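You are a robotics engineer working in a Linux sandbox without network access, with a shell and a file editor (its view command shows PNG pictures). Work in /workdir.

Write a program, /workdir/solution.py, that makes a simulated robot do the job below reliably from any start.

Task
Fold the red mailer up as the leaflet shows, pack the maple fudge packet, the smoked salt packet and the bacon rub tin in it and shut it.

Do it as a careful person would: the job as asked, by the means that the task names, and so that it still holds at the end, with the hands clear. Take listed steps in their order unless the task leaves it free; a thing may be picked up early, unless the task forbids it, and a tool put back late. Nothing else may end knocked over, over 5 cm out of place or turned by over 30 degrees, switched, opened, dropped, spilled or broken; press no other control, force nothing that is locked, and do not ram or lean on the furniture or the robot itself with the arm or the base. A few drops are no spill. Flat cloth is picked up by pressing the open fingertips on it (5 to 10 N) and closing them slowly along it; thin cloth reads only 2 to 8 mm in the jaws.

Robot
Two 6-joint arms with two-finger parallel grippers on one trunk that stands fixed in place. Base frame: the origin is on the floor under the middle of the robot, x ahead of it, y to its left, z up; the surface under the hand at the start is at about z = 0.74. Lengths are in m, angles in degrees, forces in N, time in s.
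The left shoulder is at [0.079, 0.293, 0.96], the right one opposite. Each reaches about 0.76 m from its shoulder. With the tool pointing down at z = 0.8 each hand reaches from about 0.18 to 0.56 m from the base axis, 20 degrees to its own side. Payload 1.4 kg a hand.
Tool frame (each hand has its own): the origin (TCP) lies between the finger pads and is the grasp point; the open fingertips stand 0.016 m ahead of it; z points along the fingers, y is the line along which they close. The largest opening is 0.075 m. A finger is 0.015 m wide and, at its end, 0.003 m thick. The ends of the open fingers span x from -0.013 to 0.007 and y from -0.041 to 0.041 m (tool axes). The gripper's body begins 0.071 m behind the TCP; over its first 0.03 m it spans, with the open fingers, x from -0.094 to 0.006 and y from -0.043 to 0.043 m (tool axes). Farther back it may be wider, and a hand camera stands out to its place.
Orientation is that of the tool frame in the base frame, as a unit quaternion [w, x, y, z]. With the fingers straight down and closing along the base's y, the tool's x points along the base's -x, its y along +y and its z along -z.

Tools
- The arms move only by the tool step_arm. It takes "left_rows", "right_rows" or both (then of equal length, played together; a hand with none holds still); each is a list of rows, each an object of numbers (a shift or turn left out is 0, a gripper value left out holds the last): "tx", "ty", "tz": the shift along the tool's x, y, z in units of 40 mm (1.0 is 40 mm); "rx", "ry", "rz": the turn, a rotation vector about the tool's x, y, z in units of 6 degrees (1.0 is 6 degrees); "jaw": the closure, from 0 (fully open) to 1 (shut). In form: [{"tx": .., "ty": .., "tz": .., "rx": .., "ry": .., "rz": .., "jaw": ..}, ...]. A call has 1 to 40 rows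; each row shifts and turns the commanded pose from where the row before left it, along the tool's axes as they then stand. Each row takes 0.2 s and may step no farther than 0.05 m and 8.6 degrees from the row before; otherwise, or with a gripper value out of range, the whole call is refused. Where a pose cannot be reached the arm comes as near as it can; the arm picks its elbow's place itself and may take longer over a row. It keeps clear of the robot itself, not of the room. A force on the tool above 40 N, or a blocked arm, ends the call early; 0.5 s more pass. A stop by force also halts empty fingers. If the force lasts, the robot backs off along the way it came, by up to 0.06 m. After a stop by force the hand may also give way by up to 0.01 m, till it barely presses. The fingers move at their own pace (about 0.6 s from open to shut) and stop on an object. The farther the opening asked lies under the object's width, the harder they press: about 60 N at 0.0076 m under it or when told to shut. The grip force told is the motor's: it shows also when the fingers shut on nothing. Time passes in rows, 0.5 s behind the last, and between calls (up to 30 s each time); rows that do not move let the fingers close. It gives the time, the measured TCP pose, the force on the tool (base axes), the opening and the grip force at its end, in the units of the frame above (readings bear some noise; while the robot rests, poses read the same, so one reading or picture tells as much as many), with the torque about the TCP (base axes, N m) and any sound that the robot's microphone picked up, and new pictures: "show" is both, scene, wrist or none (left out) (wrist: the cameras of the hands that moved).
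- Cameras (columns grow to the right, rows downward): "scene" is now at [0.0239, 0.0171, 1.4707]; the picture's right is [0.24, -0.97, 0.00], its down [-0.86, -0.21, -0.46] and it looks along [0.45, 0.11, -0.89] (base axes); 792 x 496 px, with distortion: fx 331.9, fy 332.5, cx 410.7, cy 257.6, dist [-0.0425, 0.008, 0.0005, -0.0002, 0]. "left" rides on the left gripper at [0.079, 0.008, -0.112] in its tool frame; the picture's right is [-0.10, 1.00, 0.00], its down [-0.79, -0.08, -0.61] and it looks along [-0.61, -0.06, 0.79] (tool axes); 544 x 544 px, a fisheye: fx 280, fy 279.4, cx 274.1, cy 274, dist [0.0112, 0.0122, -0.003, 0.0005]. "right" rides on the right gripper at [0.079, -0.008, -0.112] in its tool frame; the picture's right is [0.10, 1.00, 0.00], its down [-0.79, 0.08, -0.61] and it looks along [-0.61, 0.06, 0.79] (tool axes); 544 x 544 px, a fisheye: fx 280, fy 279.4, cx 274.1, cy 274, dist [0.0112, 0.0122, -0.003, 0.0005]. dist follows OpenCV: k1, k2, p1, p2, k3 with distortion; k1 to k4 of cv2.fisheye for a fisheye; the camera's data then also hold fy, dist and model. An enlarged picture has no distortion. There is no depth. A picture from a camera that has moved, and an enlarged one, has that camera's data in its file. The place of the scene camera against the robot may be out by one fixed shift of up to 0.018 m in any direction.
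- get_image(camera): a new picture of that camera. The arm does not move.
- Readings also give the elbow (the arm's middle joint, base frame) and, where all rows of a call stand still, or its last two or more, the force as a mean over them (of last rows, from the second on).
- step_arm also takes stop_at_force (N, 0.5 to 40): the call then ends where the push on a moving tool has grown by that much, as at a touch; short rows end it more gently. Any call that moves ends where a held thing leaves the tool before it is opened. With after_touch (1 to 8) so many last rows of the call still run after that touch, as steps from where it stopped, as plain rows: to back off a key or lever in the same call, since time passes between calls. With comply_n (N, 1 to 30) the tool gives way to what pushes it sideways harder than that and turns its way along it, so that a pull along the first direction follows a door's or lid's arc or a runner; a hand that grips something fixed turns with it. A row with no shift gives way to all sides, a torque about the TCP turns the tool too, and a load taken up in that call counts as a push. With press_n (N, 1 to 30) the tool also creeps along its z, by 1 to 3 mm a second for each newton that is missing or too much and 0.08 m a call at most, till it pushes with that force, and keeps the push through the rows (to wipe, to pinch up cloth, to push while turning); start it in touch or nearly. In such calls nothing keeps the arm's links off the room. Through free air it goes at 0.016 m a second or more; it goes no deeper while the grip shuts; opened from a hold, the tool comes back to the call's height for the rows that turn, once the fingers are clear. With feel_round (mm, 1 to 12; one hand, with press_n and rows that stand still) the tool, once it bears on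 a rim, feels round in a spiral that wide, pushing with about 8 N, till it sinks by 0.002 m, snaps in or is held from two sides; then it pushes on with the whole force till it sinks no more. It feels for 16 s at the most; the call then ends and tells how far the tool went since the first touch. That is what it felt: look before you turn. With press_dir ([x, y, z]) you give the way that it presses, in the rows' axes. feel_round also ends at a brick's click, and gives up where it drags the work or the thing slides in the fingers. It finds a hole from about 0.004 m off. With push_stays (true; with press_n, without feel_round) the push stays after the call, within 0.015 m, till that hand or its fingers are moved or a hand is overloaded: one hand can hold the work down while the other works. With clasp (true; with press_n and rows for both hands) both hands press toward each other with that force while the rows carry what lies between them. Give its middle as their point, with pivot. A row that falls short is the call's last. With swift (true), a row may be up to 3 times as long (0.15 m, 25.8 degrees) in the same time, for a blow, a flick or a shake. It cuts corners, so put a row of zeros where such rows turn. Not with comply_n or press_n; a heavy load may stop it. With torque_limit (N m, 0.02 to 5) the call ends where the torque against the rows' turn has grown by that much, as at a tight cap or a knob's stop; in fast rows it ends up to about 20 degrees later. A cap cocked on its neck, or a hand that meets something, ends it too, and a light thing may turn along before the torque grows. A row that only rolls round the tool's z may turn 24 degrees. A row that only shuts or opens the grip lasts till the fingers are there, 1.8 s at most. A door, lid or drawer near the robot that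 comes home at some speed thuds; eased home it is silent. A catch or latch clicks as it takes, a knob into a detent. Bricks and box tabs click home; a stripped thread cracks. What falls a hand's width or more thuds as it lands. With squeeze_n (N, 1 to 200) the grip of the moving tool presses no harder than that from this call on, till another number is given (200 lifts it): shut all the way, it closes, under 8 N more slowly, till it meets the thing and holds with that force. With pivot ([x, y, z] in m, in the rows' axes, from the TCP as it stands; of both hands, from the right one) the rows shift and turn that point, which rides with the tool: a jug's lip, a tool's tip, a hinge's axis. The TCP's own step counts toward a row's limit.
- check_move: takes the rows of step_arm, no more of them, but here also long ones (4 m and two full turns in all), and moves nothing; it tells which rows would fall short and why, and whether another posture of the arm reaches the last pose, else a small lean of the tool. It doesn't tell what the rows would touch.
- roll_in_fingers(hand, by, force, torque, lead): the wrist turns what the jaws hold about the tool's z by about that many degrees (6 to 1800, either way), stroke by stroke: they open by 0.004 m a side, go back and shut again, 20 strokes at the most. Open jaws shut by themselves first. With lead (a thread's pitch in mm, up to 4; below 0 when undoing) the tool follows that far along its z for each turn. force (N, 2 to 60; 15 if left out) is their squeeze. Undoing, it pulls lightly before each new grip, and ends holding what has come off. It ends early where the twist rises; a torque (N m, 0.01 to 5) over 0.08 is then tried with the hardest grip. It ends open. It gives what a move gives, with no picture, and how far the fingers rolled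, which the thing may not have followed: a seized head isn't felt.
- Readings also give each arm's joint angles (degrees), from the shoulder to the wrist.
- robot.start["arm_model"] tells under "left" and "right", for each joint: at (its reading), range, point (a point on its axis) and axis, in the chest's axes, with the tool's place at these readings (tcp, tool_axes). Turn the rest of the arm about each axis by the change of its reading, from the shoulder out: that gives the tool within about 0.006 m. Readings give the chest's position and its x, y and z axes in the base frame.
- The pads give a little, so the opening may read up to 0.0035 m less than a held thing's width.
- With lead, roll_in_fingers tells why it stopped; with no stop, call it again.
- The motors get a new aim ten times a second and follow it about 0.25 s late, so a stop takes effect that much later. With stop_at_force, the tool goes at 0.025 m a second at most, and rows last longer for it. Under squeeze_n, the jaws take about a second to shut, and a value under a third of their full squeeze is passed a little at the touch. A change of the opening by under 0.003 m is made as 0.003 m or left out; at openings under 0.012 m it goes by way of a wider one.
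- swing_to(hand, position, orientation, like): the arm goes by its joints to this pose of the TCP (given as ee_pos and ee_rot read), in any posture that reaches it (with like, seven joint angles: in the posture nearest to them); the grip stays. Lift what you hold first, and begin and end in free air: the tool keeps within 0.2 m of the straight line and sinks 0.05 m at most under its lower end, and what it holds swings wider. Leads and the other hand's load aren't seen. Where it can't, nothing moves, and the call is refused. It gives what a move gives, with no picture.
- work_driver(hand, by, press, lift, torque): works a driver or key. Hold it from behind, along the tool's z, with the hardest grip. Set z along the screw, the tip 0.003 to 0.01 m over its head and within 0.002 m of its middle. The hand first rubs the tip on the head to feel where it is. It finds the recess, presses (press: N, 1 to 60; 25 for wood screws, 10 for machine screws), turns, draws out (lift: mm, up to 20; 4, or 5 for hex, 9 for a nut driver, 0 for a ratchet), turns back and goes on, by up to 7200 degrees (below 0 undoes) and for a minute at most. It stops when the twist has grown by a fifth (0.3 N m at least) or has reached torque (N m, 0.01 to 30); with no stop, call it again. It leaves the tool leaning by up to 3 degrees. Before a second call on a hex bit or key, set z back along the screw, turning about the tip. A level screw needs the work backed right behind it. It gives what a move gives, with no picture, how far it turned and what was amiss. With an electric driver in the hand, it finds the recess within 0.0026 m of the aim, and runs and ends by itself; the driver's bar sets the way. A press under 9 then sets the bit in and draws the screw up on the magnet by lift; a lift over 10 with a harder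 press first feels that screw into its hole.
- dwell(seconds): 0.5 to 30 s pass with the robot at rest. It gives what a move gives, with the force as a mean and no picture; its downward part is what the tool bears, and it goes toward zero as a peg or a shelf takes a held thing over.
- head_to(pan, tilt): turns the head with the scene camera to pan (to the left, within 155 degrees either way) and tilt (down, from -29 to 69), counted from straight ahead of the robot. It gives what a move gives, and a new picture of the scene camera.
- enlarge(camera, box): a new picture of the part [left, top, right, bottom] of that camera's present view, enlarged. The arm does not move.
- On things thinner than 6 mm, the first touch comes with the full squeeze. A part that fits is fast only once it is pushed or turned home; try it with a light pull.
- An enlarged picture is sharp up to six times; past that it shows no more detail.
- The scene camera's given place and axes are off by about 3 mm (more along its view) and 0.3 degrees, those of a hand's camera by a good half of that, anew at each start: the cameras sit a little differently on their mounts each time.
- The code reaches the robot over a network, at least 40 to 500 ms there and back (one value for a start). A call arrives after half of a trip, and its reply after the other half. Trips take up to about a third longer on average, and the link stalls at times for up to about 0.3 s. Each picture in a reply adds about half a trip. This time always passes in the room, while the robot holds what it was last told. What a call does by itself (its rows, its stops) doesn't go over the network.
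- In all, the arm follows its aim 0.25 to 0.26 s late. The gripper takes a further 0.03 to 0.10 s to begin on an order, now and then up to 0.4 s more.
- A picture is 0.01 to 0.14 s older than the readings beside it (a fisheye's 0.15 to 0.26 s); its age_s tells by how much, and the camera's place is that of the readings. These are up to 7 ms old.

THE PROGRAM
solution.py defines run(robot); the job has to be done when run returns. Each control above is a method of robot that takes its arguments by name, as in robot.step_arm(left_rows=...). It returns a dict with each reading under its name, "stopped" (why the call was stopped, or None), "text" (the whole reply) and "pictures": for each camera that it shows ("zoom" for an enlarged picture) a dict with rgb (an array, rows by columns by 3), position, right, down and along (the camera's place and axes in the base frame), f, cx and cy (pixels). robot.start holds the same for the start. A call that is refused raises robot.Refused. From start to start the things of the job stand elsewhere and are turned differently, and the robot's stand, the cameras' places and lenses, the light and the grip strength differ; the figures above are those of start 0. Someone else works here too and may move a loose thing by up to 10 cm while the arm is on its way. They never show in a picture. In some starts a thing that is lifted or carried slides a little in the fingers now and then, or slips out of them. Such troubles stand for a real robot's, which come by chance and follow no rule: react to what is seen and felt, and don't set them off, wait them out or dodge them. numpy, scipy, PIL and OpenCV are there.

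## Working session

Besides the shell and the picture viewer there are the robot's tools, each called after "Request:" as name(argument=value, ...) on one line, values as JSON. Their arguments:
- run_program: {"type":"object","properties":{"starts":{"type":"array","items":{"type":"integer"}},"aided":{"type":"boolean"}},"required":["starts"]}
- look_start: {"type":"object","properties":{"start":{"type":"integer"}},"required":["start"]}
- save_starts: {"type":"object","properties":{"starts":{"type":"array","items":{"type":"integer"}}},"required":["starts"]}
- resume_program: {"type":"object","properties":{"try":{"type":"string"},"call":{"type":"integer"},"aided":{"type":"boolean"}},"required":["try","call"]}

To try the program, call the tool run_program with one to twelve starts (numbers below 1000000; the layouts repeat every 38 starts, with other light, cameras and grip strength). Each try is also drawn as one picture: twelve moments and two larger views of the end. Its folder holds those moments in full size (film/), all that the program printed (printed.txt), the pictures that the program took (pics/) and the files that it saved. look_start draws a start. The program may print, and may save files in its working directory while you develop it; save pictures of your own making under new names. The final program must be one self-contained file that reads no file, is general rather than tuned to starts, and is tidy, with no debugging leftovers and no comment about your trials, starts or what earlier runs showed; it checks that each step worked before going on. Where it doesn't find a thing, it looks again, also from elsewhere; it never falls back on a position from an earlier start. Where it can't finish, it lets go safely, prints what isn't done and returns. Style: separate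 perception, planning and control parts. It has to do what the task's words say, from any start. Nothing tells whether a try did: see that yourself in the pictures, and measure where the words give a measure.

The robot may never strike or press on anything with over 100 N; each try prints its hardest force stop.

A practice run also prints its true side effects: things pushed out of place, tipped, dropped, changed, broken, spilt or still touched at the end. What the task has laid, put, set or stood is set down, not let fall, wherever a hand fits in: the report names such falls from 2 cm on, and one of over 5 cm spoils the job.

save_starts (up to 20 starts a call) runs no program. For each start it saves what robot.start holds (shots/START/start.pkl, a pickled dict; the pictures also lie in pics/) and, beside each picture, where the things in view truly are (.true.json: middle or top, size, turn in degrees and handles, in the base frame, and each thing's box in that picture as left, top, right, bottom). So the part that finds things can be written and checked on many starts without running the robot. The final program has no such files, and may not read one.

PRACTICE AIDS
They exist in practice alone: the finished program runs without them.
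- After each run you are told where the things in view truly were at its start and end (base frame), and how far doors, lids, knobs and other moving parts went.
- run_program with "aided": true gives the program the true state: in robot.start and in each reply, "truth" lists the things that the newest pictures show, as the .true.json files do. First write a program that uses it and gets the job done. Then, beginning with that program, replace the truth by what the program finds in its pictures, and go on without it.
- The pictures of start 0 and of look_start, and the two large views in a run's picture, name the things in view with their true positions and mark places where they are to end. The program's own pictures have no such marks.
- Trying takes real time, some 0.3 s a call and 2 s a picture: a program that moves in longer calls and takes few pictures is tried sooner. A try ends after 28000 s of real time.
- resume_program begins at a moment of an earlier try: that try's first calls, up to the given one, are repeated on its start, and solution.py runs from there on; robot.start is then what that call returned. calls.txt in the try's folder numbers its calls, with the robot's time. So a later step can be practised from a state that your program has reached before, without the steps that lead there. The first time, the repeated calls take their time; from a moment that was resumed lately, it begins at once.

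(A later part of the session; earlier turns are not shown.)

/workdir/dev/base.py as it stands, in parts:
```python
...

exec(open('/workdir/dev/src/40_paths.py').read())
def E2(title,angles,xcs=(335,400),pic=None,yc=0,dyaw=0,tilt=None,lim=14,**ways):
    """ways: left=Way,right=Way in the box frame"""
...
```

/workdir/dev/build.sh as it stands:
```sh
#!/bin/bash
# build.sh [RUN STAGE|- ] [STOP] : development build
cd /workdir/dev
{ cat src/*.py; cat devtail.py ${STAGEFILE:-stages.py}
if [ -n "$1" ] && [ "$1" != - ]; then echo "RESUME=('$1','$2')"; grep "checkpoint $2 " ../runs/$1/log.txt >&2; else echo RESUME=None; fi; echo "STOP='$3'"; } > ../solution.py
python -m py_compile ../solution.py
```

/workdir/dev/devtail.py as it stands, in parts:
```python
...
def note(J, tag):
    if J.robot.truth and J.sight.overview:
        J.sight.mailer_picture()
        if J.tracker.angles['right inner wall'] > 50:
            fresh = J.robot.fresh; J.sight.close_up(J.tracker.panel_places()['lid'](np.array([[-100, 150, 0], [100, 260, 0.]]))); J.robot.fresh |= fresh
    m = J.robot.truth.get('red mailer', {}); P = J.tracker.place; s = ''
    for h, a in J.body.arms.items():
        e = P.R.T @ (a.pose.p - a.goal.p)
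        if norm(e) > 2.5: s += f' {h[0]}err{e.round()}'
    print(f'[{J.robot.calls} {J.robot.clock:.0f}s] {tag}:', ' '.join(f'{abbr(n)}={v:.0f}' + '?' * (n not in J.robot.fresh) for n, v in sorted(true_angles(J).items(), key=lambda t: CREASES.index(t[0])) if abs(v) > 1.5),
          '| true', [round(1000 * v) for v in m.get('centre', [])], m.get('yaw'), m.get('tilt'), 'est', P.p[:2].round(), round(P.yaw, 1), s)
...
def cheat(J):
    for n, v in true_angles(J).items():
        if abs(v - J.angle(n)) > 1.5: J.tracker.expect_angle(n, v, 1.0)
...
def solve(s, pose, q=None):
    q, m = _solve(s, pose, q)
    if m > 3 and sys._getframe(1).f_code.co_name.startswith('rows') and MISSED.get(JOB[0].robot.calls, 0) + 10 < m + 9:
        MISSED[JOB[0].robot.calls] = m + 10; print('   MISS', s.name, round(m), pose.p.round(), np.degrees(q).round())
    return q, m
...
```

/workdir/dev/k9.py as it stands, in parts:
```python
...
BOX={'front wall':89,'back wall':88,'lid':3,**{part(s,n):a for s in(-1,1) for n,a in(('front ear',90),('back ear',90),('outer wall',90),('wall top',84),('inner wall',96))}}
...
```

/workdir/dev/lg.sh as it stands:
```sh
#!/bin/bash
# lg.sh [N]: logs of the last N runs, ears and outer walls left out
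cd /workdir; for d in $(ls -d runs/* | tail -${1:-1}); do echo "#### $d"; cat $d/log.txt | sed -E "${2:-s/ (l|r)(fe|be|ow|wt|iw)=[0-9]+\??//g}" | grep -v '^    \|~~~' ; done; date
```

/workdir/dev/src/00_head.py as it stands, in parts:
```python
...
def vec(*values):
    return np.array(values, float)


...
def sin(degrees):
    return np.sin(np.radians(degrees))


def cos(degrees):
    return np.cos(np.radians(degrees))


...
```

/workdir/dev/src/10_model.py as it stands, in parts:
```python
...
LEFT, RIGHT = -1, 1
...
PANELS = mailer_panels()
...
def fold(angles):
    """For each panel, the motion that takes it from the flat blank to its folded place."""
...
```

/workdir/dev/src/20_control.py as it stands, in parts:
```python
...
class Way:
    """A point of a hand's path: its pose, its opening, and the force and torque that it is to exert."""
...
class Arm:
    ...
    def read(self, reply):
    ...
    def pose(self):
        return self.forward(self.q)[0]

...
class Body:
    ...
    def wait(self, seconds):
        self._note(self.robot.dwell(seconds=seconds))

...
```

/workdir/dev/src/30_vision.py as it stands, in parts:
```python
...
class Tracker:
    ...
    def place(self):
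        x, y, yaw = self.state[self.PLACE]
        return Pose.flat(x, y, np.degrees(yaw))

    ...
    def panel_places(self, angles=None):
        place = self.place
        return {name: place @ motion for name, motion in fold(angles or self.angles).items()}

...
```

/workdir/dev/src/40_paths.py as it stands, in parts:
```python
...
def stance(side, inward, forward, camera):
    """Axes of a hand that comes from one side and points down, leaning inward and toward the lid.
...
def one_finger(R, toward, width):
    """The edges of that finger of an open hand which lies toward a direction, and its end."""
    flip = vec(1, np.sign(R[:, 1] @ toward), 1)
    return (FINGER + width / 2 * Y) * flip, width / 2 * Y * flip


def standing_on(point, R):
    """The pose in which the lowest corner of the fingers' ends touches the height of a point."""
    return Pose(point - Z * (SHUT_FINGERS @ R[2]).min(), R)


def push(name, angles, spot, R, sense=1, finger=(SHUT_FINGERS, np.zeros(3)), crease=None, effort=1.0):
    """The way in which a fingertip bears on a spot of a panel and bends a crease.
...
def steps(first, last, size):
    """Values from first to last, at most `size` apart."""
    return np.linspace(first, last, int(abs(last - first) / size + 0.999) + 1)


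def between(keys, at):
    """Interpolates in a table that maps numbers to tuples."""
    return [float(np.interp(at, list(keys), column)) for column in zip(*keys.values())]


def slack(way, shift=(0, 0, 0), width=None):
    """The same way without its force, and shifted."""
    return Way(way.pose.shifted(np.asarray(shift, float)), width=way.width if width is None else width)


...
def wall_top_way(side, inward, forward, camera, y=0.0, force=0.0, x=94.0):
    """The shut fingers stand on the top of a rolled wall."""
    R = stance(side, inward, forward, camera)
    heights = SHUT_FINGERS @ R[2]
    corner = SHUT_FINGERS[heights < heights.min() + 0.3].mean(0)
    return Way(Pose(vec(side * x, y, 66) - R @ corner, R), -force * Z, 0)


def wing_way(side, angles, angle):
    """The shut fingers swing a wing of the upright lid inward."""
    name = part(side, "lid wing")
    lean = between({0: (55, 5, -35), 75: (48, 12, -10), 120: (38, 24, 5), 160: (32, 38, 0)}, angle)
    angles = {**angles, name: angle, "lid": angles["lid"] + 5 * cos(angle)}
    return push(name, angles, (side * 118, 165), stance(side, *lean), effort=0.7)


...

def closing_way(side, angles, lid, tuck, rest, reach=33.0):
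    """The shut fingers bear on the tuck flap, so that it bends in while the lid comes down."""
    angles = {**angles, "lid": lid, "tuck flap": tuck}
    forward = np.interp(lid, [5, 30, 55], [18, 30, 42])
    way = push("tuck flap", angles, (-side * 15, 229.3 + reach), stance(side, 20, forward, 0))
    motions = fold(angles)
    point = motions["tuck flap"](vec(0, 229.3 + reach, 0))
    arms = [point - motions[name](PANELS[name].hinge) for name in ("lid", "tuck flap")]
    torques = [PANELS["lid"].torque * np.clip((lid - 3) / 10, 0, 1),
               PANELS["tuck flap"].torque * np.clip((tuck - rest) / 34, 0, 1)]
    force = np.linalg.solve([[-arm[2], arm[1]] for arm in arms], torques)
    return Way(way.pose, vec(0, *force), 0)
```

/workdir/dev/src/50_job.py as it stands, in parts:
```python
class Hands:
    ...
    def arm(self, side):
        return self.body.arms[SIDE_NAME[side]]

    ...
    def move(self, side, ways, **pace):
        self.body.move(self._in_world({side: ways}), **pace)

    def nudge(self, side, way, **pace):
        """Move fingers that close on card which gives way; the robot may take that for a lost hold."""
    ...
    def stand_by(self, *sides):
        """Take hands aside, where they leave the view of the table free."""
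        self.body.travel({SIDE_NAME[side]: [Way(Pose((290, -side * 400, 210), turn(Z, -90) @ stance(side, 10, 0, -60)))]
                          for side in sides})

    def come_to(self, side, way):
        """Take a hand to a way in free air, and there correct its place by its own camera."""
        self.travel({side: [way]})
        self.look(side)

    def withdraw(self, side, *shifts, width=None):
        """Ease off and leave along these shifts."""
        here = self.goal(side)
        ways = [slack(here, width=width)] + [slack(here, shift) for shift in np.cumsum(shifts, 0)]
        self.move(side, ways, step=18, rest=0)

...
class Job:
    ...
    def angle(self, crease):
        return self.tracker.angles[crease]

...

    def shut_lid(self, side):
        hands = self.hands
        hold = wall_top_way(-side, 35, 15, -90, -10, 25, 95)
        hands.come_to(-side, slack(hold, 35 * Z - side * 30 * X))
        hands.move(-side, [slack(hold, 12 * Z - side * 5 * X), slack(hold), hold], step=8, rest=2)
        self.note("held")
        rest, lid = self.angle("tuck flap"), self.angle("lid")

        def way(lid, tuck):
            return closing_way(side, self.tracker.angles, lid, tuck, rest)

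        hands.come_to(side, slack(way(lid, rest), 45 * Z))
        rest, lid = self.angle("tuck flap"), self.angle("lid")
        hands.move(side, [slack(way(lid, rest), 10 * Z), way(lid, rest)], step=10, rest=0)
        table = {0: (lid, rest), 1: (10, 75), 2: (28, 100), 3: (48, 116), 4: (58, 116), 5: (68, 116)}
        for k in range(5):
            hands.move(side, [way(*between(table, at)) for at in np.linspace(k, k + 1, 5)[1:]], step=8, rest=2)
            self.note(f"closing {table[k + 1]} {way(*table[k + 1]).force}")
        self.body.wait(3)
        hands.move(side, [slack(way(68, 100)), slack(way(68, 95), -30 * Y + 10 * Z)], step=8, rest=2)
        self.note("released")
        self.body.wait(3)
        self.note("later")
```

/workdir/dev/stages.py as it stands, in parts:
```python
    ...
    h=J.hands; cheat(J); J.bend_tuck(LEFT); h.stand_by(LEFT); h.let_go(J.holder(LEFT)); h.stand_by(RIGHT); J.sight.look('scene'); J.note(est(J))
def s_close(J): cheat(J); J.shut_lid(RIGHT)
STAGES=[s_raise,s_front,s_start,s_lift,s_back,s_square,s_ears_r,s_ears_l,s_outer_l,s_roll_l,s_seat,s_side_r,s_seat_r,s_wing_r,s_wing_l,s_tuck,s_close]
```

View /workdir/view/a.png

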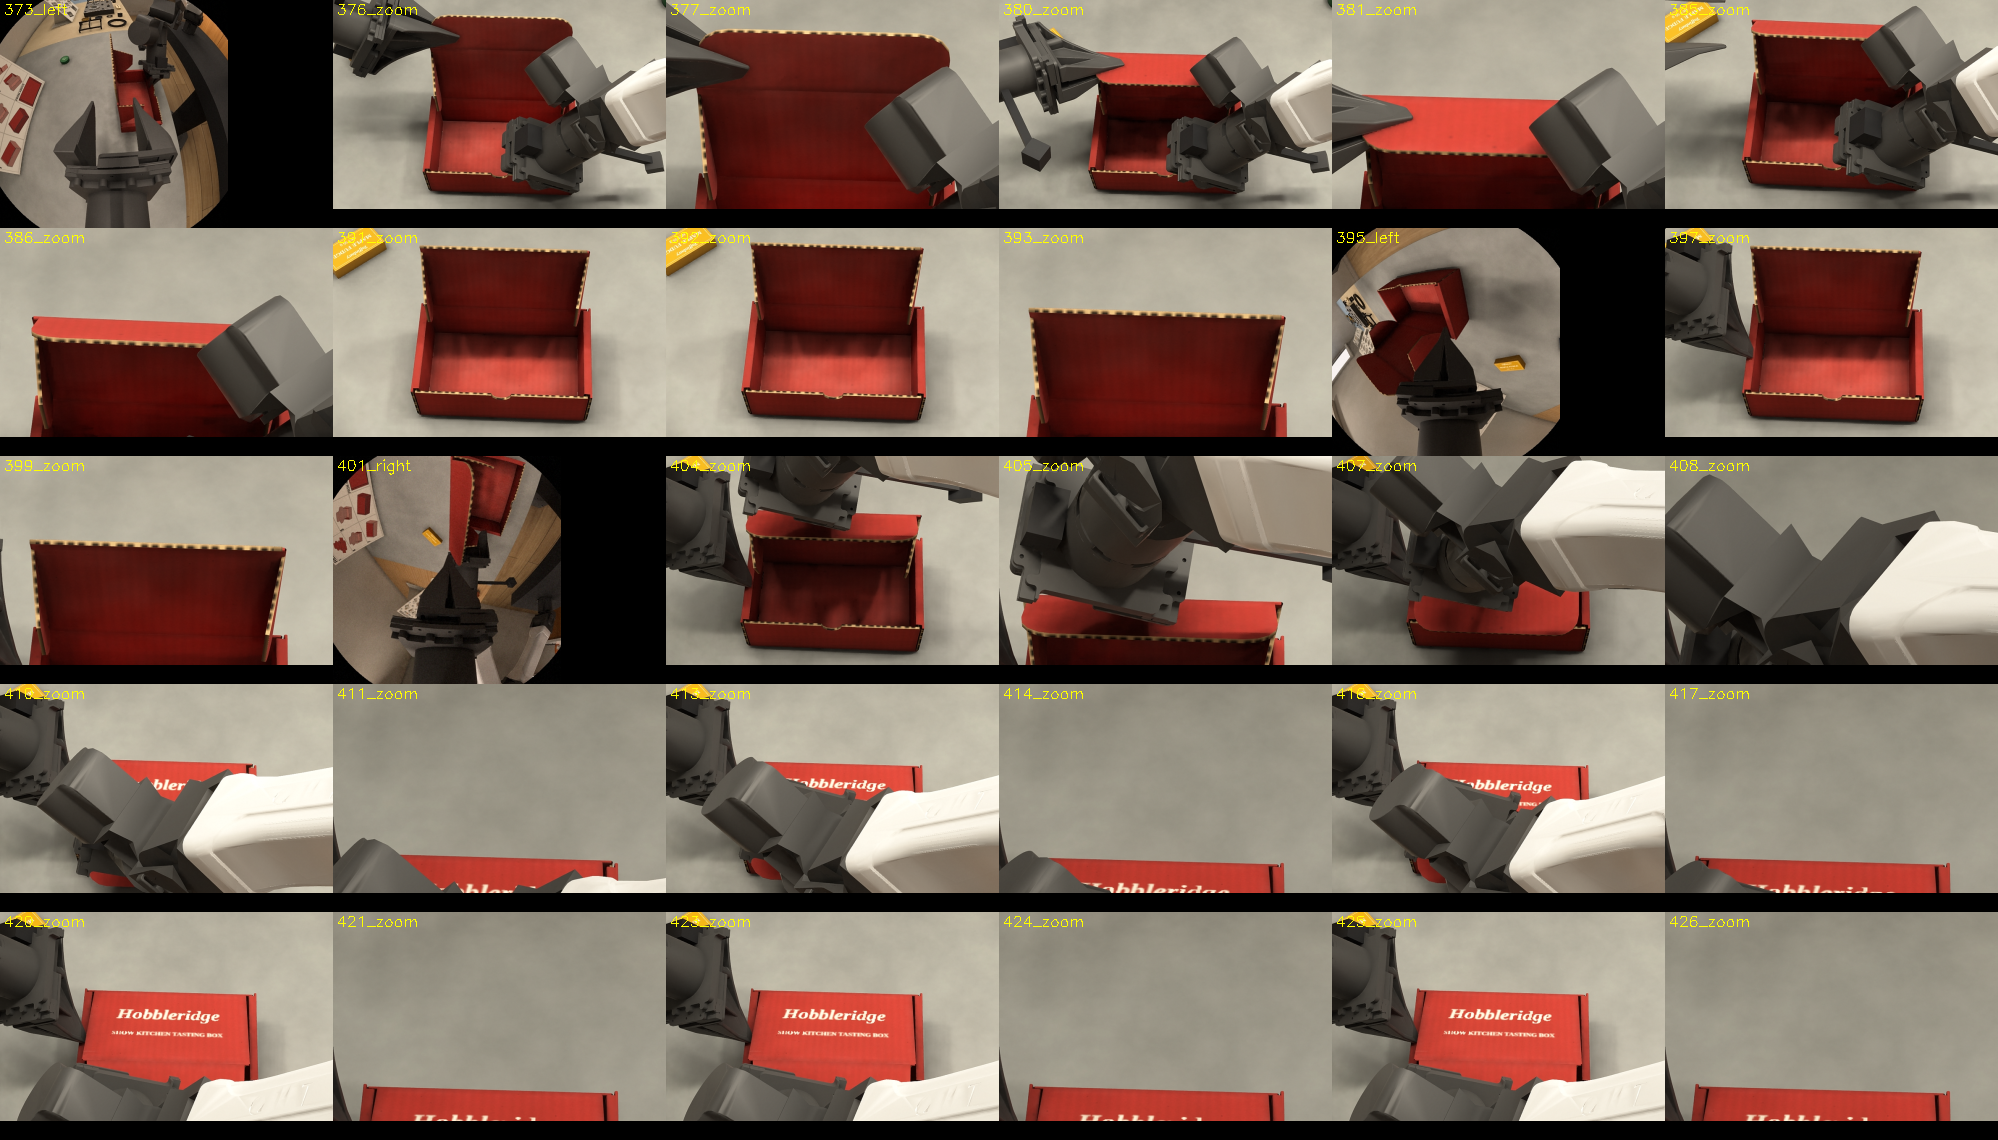

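View /workdir/runs/046_start17/film.png

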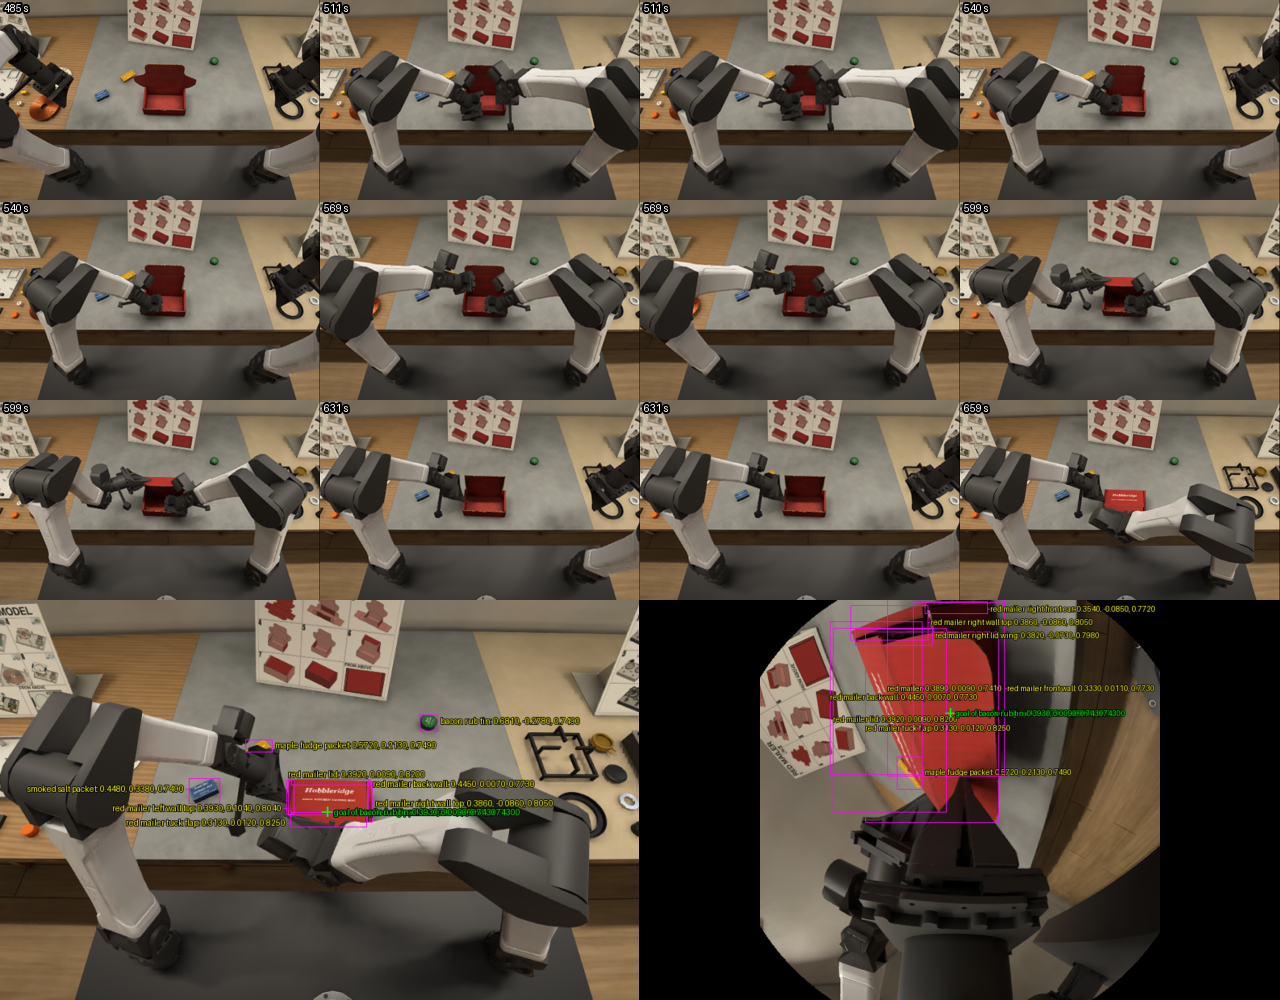

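```bash
cd /workdir/dev; python - <<'E'
s=open('src/40_paths.py').read()
s=s.replace('stance(side, *lean), effort=0.7)','stance(side, *lean), effort=0.5)')
i=s.index('def closing_way')
s=s[:i]+'''def closing_way(side, angles, lid, tuck, rest, reach=38.0):
    """The shut fingers bear on the tuck flap, so that it bends in while the lid comes down."""
    angles = {**angles, "lid": lid, "tuck flap": tuck}
    lean = between({45: (30, 5), 120: (20, 28), 170: (15, 42)}, lid + tuck)
    way = push("tuck flap", angles, (0, 229.3 + reach), stance(side, *lean, 0))
    motions = fold(angles)
    point = motions["tuck flap"](vec(0, 229.3 + reach, 0))
    arms = [point - motions[name](PANELS[name].hinge) for name in ("lid", "tuck flap")]
    torques = [PANELS["lid"].torque * np.clip(lid / 10, 0, 1),
               PANELS["tuck flap"].torque * np.clip((tuck - rest) / (0.85 * rest), 0, 1)]
    force = np.linalg.solve([[-arm[2], arm[1]] for arm in arms], torques)
    return Way(way.pose, 0.85 * vec(0, *force), 0)


'''
open('src/40_paths.py','w').write(s)
s=open('src/50_job.py').read()
i=s.index('    def shut_lid')
s=s[:i]+'''    def hold_down(self, side):
        hands = self.hands
        hold = wall_top_way(side, 35, 22, -90, -12, 18, 95)
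        hands.come_to(side, slack(hold, 35 * Z + side * 30 * X))
        hands.move(side, [slack(hold, 12 * Z + side * 5 * X), slack(hold), hold], step=8, rest=2)
        self.note("held")

    def shut_lid(self, side):
        hands = self.hands
        rest, lid = self.angle("tuck flap"), self.angle("lid")

        def way(lid, tuck):
            return closing_way(side, self.tracker.angles, lid, tuck, rest)

        def behind(distance, up):
            return slack(way(lid, rest), distance * vec(0, cos(lid + rest), sin(lid + rest)) + up * Z)

        hands.come_to(side, behind(15, 35))
        rest, lid = self.angle("tuck flap"), self.angle("lid")
        self.note(f"est {lid:.0f} {rest:.0f}")
        hands.move(side, [behind(12, 0), way(lid, rest)], step=10, rest=0)
        table = {0: (lid, rest), 1: (12, rest + 14), 2: (22, 75), 3: (35, 98), 4: (50, 116), 5: (60, 116), 6: (68, 114)}
        for k in range(6):
            hands.move(side, [way(*between(table, at)) for at in np.linspace(k, k + 1, 5)[1:]], step=8, rest=2)
            self.note(f"closing {table[k + 1]} {way(*table[k + 1]).force}")
        hands.move(side, [slack(way(68, 100)), slack(way(68, 95), -30 * Y + 10 * Z)], step=8, rest=2)
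        self.note("released")
        self.body.wait(5)
        self.note("later")
        top = Way(standing_on(vec(0, -35, 66), stance(side, 15, 25, 0)), width=0)
        hands.move(side, [slack(top, 75 * Z - 50 * Y), slack(top, 65 * Z)])
        self.note("above")
        hands.move(side, [slack(top, 20 * Z), top, Way(top.pose, -10 * Z)], step=8, rest=3)
        self.note("pressed")
        self.body.wait(8)
        hands.withdraw(side, 60 * Z)
        self.note("off")
        hands.withdraw(-side, 60 * Z)
        hands.stand_by(LEFT, RIGHT)
        self.body.wait(10)
        self.note("shut?")
'''
open('src/50_job.py','w').write(s)
s=open('stages.py').read()
s=s.replace("def s_close(J): cheat(J); J.shut_lid(RIGHT)","def s_close(J): cheat(J); J.hold_down(LEFT); J.shut_lid(RIGHT)")
open('stages.py','w').write(s)
s=open('devtail.py').read()
s=s.replace("J.tracker.panel_places()['lid'](np.array([[-100, 150, 0], [100, 260, 0.]]))","J.tracker.place(np.array([[-70, -40, 90], [70, 30, 150.]]))")
open('devtail.py','w').write(s)
E
./build.sh 046_start17 s_tuck
```

```text
=== checkpoint s_tuck call 336
```

Request:
resume_program(try="046_start17", call=336, aided=true)

```text
start 17: the program ran to its end; ended at 695 s after 51 calls; force stops 0; side effects: none; picture: runs/047_start17/film.png
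truly, at the start (base frame, m): red mailer middle [0.456, 0.002, 0.741], turned -93.0 degrees; maple fudge packet middle [0.568, 0.217, 0.749], turned 133.0 degrees; red mailer inside top [0.46, 0.002, 0.743], turned -93.0 degrees; smoked salt packet middle [0.448, 0.338, 0.749], turned -59.0 degrees; bacon rub tin middle [0.681, -0.278, 0.749], turned 152.0 degrees; red mailer right front ear middle [0.364, -0.114, 0.741], turned to -0.0 degrees (shut 90.0, open 0.0); red mailer left front ear middle [0.375, 0.126, 0.741], turned to -0.0 degrees (shut 90.0, open 0.0); red mailer left inner wall middle [0.465, 0.201, 0.741], turned to 0.0 degrees (shut 90.0, open 0.0); red mailer left wall top middle [0.464, 0.167, 0.741], turned to 0.0 degrees (shut 90.0, open 0.0); red mailer front wall middle [0.369, 0.006, 0.741], turned to 0.0 degrees (shut 90.0, open 0.0); red mailer right outer wall middle [0.45, -0.128, 0.741], turned to -0.0 degrees (shut 90.0, open 0.0); red mailer right wall top middle [0.449, -0.163, 0.741], turned to 0.0 degrees (shut 90.0, open 0.0); red mailer left outer wall middle [0.462, 0.132, 0.741], turned to -0.0 degrees (shut 90.0, open 0.0); red mailer right inner wall middle [0.447, -0.197, 0.741], turned to 0.0 degrees (shut 90.0, open 0.0); red mailer right back ear middle [0.537, -0.122, 0.741], turned to 0.0 degrees (shut 90.0, open 0.0); red mailer left back ear middle [0.548, 0.118, 0.741], turned to 0.0 degrees (shut 90.0, open 0.0)
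truly, at the end (base frame, m): red mailer middle [0.389, 0.008, 0.741], turned -91.0 degrees; maple fudge packet middle [0.572, 0.213, 0.749], turned 129.0 degrees; red mailer inside top [0.393, 0.008, 0.743], turned -91.0 degrees; smoked salt packet middle [0.448, 0.338, 0.749], turned -59.0 degrees; bacon rub tin middle [0.681, -0.278, 0.749], turned 152.0 degrees; copper coil middle [0.379, 0.619, 0.757], turned -90.0 degrees; coil rest middle [0.379, 0.619, 0.747], turned -90.0 degrees; large drip ring middle [0.379, -0.624, 0.746], turned -90.0 degrees; red mailer left lid wing middle [0.408, 0.092, 0.85], turned to 97.6 degrees (shut 90.0, open 0.0); red mailer left wall top middle [0.391, 0.103, 0.805], turned to 87.3 degrees (shut 90.0, open 0.0); red mailer left front ear middle [0.359, 0.104, 0.772], turned to 89.9 degrees (shut 90.0, open 0.0); red mailer left outer wall middle [0.391, 0.107, 0.773], turned to 89.6 degrees (shut 90.0, open 0.0); red mailer left inner wall middle [0.391, 0.099, 0.774], turned to 92.1 degrees (shut 90.0, open 0.0); red mailer right lid wing middle [0.404, -0.075, 0.85], turned to 100.5 degrees (shut 90.0, open 0.0); red mailer right wall top middle [0.386, -0.087, 0.805], turned to 80.9 degrees (shut 90.0, open 0.0); red mailer right outer wall middle [0.386, -0.09, 0.773], turned to 89.6 degrees (shut 90.0, open 0.0)
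truly, parts that move: red mailer right front ear turns from 90 (shut) to 0 (open) degrees: -0 at the start, -0 to 89.6 on the way, 89.5 at the end; red mailer left front ear turns from 90 (shut) to 0 (open) degrees: -0 at the start, -0 to 90 on the way, 89.9 at the end; red mailer left inner wall turns from 90 (shut) to 0 (open) degrees: 0 at the start, 0 to 97 on the way, 92.1 at the end; red mailer left wall top turns from 90 (shut) to 0 (open) degrees: 0 at the start, 0 to 88.4 on the way, 87.3 at the end; red mailer front wall turns from 90 (shut) to 0 (open) degrees: 0 at the start, 0 to 91.2 on the way, 89.5 at the end; red mailer right outer wall turns from 90 (shut) to 0 (open) degrees: -0 at the start, -0 to 89.6 on the way, 89.6 at the end; red mailer right wall top turns from 90 (shut) to 0 (open) degrees: 0 at the start, 0 to 81 on the way, 80.9 at the end; red mailer left outer wall turns from 90 (shut) to 0 (open) degrees: -0 at the start, -0 to 90.4 on the way, 89.6 at the end
```

```bash
cd /workdir; dev/lg.sh
```

```text
#### runs/047_start17
[341 630s] held: fw=89 bw=90 tf=37 llw=98 rlw=101 | true [389, 9, 741] -92.0 0 est [397.  12.] -90.9  lerr[ -4. -10.  -6.] rerr[3. 2. 3.]
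[345 634s] est 1 36: fw=89 bw=90 tf=37 llw=98 rlw=101 | true [389, 9, 741] -92.0 0 est [399.  12.] -90.9  lerr[ -4. -10.  -6.] rerr[-7. -0. -1.]
[349 639s] closing (12, 49.80395249433875) [ 0.  -0.8 -3.1]: fw=89 bw=91 l=13 tf=48 llw=98 rlw=101 | true [389, 9, 741] -92.0 0 est [399.  12.] -90.9  lerr[ -4. -10.  -6.] rerr[ 1. -0. -5.]
[352 642s] closing (22, 75) [ 0.   2.4 -6.5]: fw=89 bw=91 l=24 tf=76 llw=98 rlw=101 | true [389, 9, 741] -92.0 0 est [399.  12.] -90.9  lerr[ -4. -10.  -6.] rerr[ 2.  4. -3.]
[355 645s] closing (35, 98) [ 0.   3.7 -5.6]: fw=89 bw=91 l=39 tf=96 llw=98 rlw=101 | true [389, 9, 741] -92.0 0 est [399.  12.] -90.9  lerr[ -4. -10.  -6.]
[358 648s] closing (50, 116) [ 0.   5.5 -4.9]: fw=89 bw=91? l=41 tf=115 llw=98 rlw=101 | true [390, 9, 741] -92.0 0 est [399.  12.] -90.9  lerr[ -4. -10.  -6.] rerr[ 1.  2. -1.]
[361 650s] closing (60, 116) [ 0.   6.3 -3.8]: fw=89 bw=91? l=19 tf=61 llw=98 rlw=101 | true [390, 9, 741] -92.0 0 est [399.  12.] -90.9  lerr[ -4. -10.  -6.] rerr[ 0. 13.  5.]
[364 652s] closing (68, 114) [ 0.   6.6 -2.9]: fw=89 bw=91? l=19 tf=61 llw=98 rlw=101 | true [390, 9, 741] -92.0 0 est [399.  12.] -90.9  lerr[ -4. -10.  -6.] rerr[-1. 18. 12.]
[367 654s] released: fw=90 bw=90 l=19 tf=61 llw=98 rlw=101 | true [390, 9, 741] -92.0 0 est [399.  12.] -90.9  lerr[ -4. -10.  -6.] rerr[1. 4. 0.]
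[370 660s] later: fw=90 bw=90 l=19 tf=61 llw=98 rlw=101 | true [390, 9, 741] -92.0 0 est [399.  12.] -90.9  lerr[ -4. -10.  -6.] rerr[2. 3. 0.]
[373 664s] above: fw=90 bw=90 l=19 tf=61 llw=98 rlw=101 | true [390, 9, 741] -92.0 0 est [399.  12.] -90.9  lerr[ -4. -10.  -6.] rerr[-1. -4. -1.]
[376 667s] pressed: fw=90 bw=90? l=19 tf=61? llw=98 rlw=101 | true [390, 9, 741] -92.0 0 est [399.  12.] -90.9  lerr[ -4. -10.  -6.] rerr[  4. -11. -14.]
[380 678s] off: fw=90 bw=90 l=19 tf=61 llw=98 rlw=101 | true [390, 9, 741] -92.0 0 est [399.  12.] -90.9  lerr[ -4. -10.  -6.] rerr[-4. -2. -7.]
[385 694s] shut?: fw=90? bw=90? l=19? tf=61? llw=98 rlw=100 | true [389, 8, 741] -91.0 0 est [399.  12.] -90.9  lerr[-1.  1.  3.] rerr[-3.  1.  3.]
=== checkpoint s_close call 385
[387 694s] end: fw=90? bw=90? l=19? tf=61? llw=98 rlw=100 | true [389, 8, 741] -91.0 0 est [399.  12.] -90.9  lerr[-1.  1.  3.] rerr[-3.  1.  3.]
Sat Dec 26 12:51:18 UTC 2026
```

```bash
cd /workdir/dev; python - <<'E'
s=open('src/40_paths.py').read()
i=s.index('def closing_way')
s=s[:i]+'''def closing_way(side, angles, lid, tuck, rest):
    """One finger of the open hand bends the tuck flap in; the other comes to bear on the lid's top."""
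    angles, reach, width = {**angles, "lid": lid, "tuck flap": tuck}, 38, 43
    R = stance(side, *between({10: (28, 3), 22: (24, 5), 35: (20, 11), 48: (15, 14), 58: (12, 22), 67: (12, 32)}, lid), 0)
    way = push("tuck flap", angles, (0, 229.3 + reach), R, finger=one_finger(R, -Y, width))
    motions = fold(angles)
    point = motions["tuck flap"](vec(0, 229.3 + reach, 0))
    arms = [point - motions[name](PANELS[name].hinge) for name in ("lid", "tuck flap")]
    torques = [PANELS["lid"].torque * np.clip(lid / 10, 0, 1),
               PANELS["tuck flap"].torque * np.clip((tuck - rest) / (0.85 * rest), 0, 1)]
    force = np.linalg.solve([[-arm[2], arm[1]] for arm in arms], torques) * (1 - 0.25 * (tuck > 100), 1)
    return Way(way.pose, 0.85 * vec(0, *force), width)


def lid_way(side, angles, lid, effort=1.0):
    """The far finger of the open hand presses the lid down."""
    R = stance(side, 12, np.interp(lid, [67, 90], [32, 20]), 0)
    way = push("lid", {**angles, "lid": lid}, (0, 191), R, finger=one_finger(R, Y, 68), effort=effort)
    return Way(way.pose, way.force, 68)


'''
open('src/40_paths.py','w').write(s)
s=open('src/50_job.py').read()
i=s.index('        table = {0: (lid, rest)')
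s=s[:i]+'''        table = {0: (lid, rest), 1: (12, rest + 14), 2: (22, 75), 3: (35, 96), 4: (48, 116), 5: (58, 118), 6: (67, 114)}
        for k in range(6):
            hands.move(side, [way(*between(table, at)) for at in np.linspace(k, k + 1, 5)[1:]], step=8, rest=2)
            self.note(f"closing {table[k + 1]} {way(*table[k + 1]).force}")
        hands.nudge(side, lid_way(side, self.tracker.angles, 68), step=5, rest=2)
        self.note("released")
        hands.move(side, [lid_way(side, self.tracker.angles, angle, 1.5) for angle in steps(68, 90, 5)], step=8, rest=2)
        self.note("down")
        hands.move(side, [lid_way(side, self.tracker.angles, 90, 2.5)], step=8, rest=2)
        self.note("pressed")
        self.body.wait(8)
        hands.withdraw(side, 60 * Z)
        self.note("off")
        hands.withdraw(-side, 60 * Z)
        hands.stand_by(LEFT, RIGHT)
        self.body.wait(10)
        self.note("shut?")
'''
open('src/50_job.py','w').write(s)
E
python - <<'E'
__name__='x';exec(open('/workdir/dev/k9.py').read())
A={**BOX,'left lid wing':95,'right lid wing':95};hold=wall_top_way(LEFT, 35, 22, -90, -12, 18, 95);pic=[]
for l,t in((0,38),(12,52),(22,75),(35,96),(48,116),(58,118),(67,114)): w=closing_way(1,A,l,t,38);print(w.pose.p,w.force);E2(f'{l} {t}',{**A,'lid':l,'tuck flap':t},(405,),pic if l in(0,35,67) else None,right=w,left=hold)
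for l in (68,80,90): w=lid_way(1,A,l);print(w.pose.p,w.force);E2(f'{l}',{**A,'lid':l,'tuck flap':100 if l<80 else 91},(405,),right=w,left=hold)
E
./build.sh 046_start17 s_tuck
```

```text
[  0.5  66.2 208.9] [ 0. -0. -0.]
0 38:  [405] r12 l21 r:tf=5 l:low=11 l:lwt=11 l:liw=14
[  0.5  30.1 196. ] [ 0.  -1.  -2.8]
12 52:  [405] r22 l21 r:tf=10 l:low=11 l:lwt=11 l:liw=14 l:llw=12
[  0.7   4.4 169.6] [ 0.   2.2 -6.5]
22 75:  [405] r29 l21 r:lid=13 r:tf=12 l:low=11 l:lwt=11 l:liw=14 l:llw=11
[  1.3 -11.3 138.4] [ 0.   3.5 -5.7]
35 96:  [405] r30 l21 r:lid=4 r:tf=6 l:low=11 l:lwt=11 l:liw=14 l:llw=10
[  1.3 -12.8 109.9] [ 0.   3.9 -5.2]
48 116:  [405] r30 l21 r:lid=5 r:tf=7 l:lid=13 l:low=11 l:lwt=11 l:liw=14 l:llw=9 arms=22
[  1.6 -17.7  95.8] [ 0.   4.6 -4.3]
58 118:  [405] r30 l21 r:lid=6 r:tf=6 l:lid=10 l:low=11 l:lwt=11 l:liw=14 l:llw=8 arms=16
[  2.3 -24.4  83.7] [ 0.   4.9 -3.2]
67 114:  [405] r30 l21 r:lid=5 r:tf=7 l:lid=7 l:low=11 l:lwt=11 l:liw=14 l:llw=7 arms=21
[ -3.6 -34.7  78.6] [ 0.  -1.8 -4. ]
68:  [405] r30 l21 r:lid=8 l:lid=7 l:low=11 l:lwt=11 l:liw=14 l:llw=7 hands=37 arms=18
[ -3.  -41.5  67.9] [ 0.  -0.9 -4.3]
80:  [405] r30 l21 r:lid=11 l:lid=6 l:low=11 l:lwt=11 l:liw=14 l:llw=7 hands=33 arms=15
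[ -2.4 -44.6  58.3] [ 0.  -0.2 -4.4]
90:  [405] r30 l21 r:lid=12 l:low=11 l:lwt=11 l:liw=14 hands=30 arms=12=== checkpoint s_tuck call 336
```

Request:
resume_program(try="046_start17", call=336, aided=true)

```text
start 17: the program ran to its end; ended at 634 s after 8 calls; force stops 0; side effects: gift box left roll is still touched; picture: runs/048_start17/film.png
truly, at the start (base frame, m): red mailer middle [0.456, 0.002, 0.741], turned -93.0 degrees; maple fudge packet middle [0.568, 0.217, 0.749], turned 133.0 degrees; red mailer inside top [0.46, 0.002, 0.743], turned -93.0 degrees; smoked salt packet middle [0.448, 0.338, 0.749], turned -59.0 degrees; bacon rub tin middle [0.681, -0.278, 0.749], turned 152.0 degrees; red mailer right front ear middle [0.364, -0.114, 0.741], turned to -0.0 degrees (shut 90.0, open 0.0); red mailer left front ear middle [0.375, 0.126, 0.741], turned to -0.0 degrees (shut 90.0, open 0.0); red mailer left inner wall middle [0.465, 0.201, 0.741], turned to 0.0 degrees (shut 90.0, open 0.0); red mailer left wall top middle [0.464, 0.167, 0.741], turned to 0.0 degrees (shut 90.0, open 0.0); red mailer front wall middle [0.369, 0.006, 0.741], turned to 0.0 degrees (shut 90.0, open 0.0); red mailer right outer wall middle [0.45, -0.128, 0.741], turned to -0.0 degrees (shut 90.0, open 0.0); red mailer right wall top middle [0.449, -0.163, 0.741], turned to 0.0 degrees (shut 90.0, open 0.0); red mailer left outer wall middle [0.462, 0.132, 0.741], turned to -0.0 degrees (shut 90.0, open 0.0); red mailer right inner wall middle [0.447, -0.197, 0.741], turned to 0.0 degrees (shut 90.0, open 0.0); red mailer right back ear middle [0.537, -0.122, 0.741], turned to 0.0 degrees (shut 90.0, open 0.0); red mailer left back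 ear middle [0.548, 0.118, 0.741], turned to 0.0 degrees (shut 90.0, open 0.0)
truly, at the end (base frame, m): red mailer middle [0.389, 0.009, 0.741], turned -92.0 degrees; maple fudge packet middle [0.572, 0.213, 0.749], turned 129.0 degrees; red mailer inside top [0.393, 0.009, 0.743], turned -92.0 degrees; smoked salt packet middle [0.448, 0.338, 0.749], turned -59.0 degrees; bacon rub tin middle [0.681, -0.278, 0.749], turned 152.0 degrees; red mailer left wall top middle [0.393, 0.104, 0.805], turned to 88.2 degrees (shut 90.0, open 0.0); red mailer left outer wall middle [0.393, 0.107, 0.773], turned to 90.4 degrees (shut 90.0, open 0.0); red mailer left inner wall middle [0.393, 0.101, 0.774], turned to 92.2 degrees (shut 90.0, open 0.0); red mailer left front ear middle [0.361, 0.105, 0.772], turned to 90.0 degrees (shut 90.0, open 0.0); red mailer left lid wing middle [0.426, 0.092, 0.86], turned to 97.8 degrees (shut 90.0, open 0.0); red mailer tuck flap middle [0.429, 0.008, 0.937], turned to 37.2 degrees (shut 90.0, open 0.0); red mailer front wall middle [0.332, 0.012, 0.773], turned to 89.4 degrees (shut 90.0, open 0.0); red mailer lid middle [0.446, 0.007, 0.859], turned to -0.0 degrees (shut 90.0, open 0.0); red mailer back wall middle [0.446, 0.007, 0.773], turned to 89.9 degrees (shut 90.0, open 0.0); red mailer right lid wing middle [0.42, -0.075, 0.86], turned to 100.7 degrees (shut 90.0, open 0.0); red mailer right wall top middle [0.385, -0.086, 0.805], turned to 80.9 degrees (shut 90.0, open 0.0)
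truly, parts that move: red mailer right front ear turns from 90 (shut) to 0 (open) degrees: -0 at the start, -0 to -0 on the way, -0 at the end; red mailer left front ear turns from 90 (shut) to 0 (open) degrees: -0 at the start, -0 to 90 on the way, 90 at the end; red mailer left inner wall turns from 90 (shut) to 0 (open) degrees: 0 at the start, 0 to 97 on the way, 92.2 at the end; red mailer left wall top turns from 90 (shut) to 0 (open) degrees: 0 at the start, 0 to 88.2 on the way, 88.2 at the end; red mailer front wall turns from 90 (shut) to 0 (open) degrees: 0 at the start, 0 to 89.4 on the way, 89.4 at the end; red mailer right outer wall turns from 90 (shut) to 0 (open) degrees: -0 at the start, -0 to 89.6 on the way, 89.6 at the end; red mailer right wall top turns from 90 (shut) to 0 (open) degrees: 0 at the start, 0 to 80.9 on the way, 80.9 at the end; red mailer left outer wall turns from 90 (shut) to 0 (open) degrees: -0 at the start, -0 to 90.4 on the way, 90.4 at the end
```

```bash
cd /workdir; dev/lg.sh
```

```text
#### runs/048_start17
[341 630s] held: fw=89 bw=90 tf=37 llw=98 rlw=101 | true [389, 9, 741] -92.0 0 est [397.  12.] -90.8  lerr[-4. -9. -6.] rerr[3. 2. 3.]
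   MISS right 6 [470.  11. 253.] [ 32.  57.  14.  86.  68. -49.]
Traceback (most recent call last):
  File "solution.py", line 1595, in run
  File "solution.py", line 1627, in s_close
  File "solution.py", line 1495, in shut_lid
  File "solution.py", line 1158, in come_to
  File "solution.py", line 1142, in travel
  File "solution.py", line 474, in travel
  File "solution.py", line 495, in _play
<run_path>.Blocked: the right hand fell short
[344 634s] end: fw=89 bw=90 tf=37 llw=98 rlw=101 | true [389, 9, 741] -92.0 0 est [397.  12.] -90.8  lerr[-4. -9. -6.]
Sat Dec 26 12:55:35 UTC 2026
```

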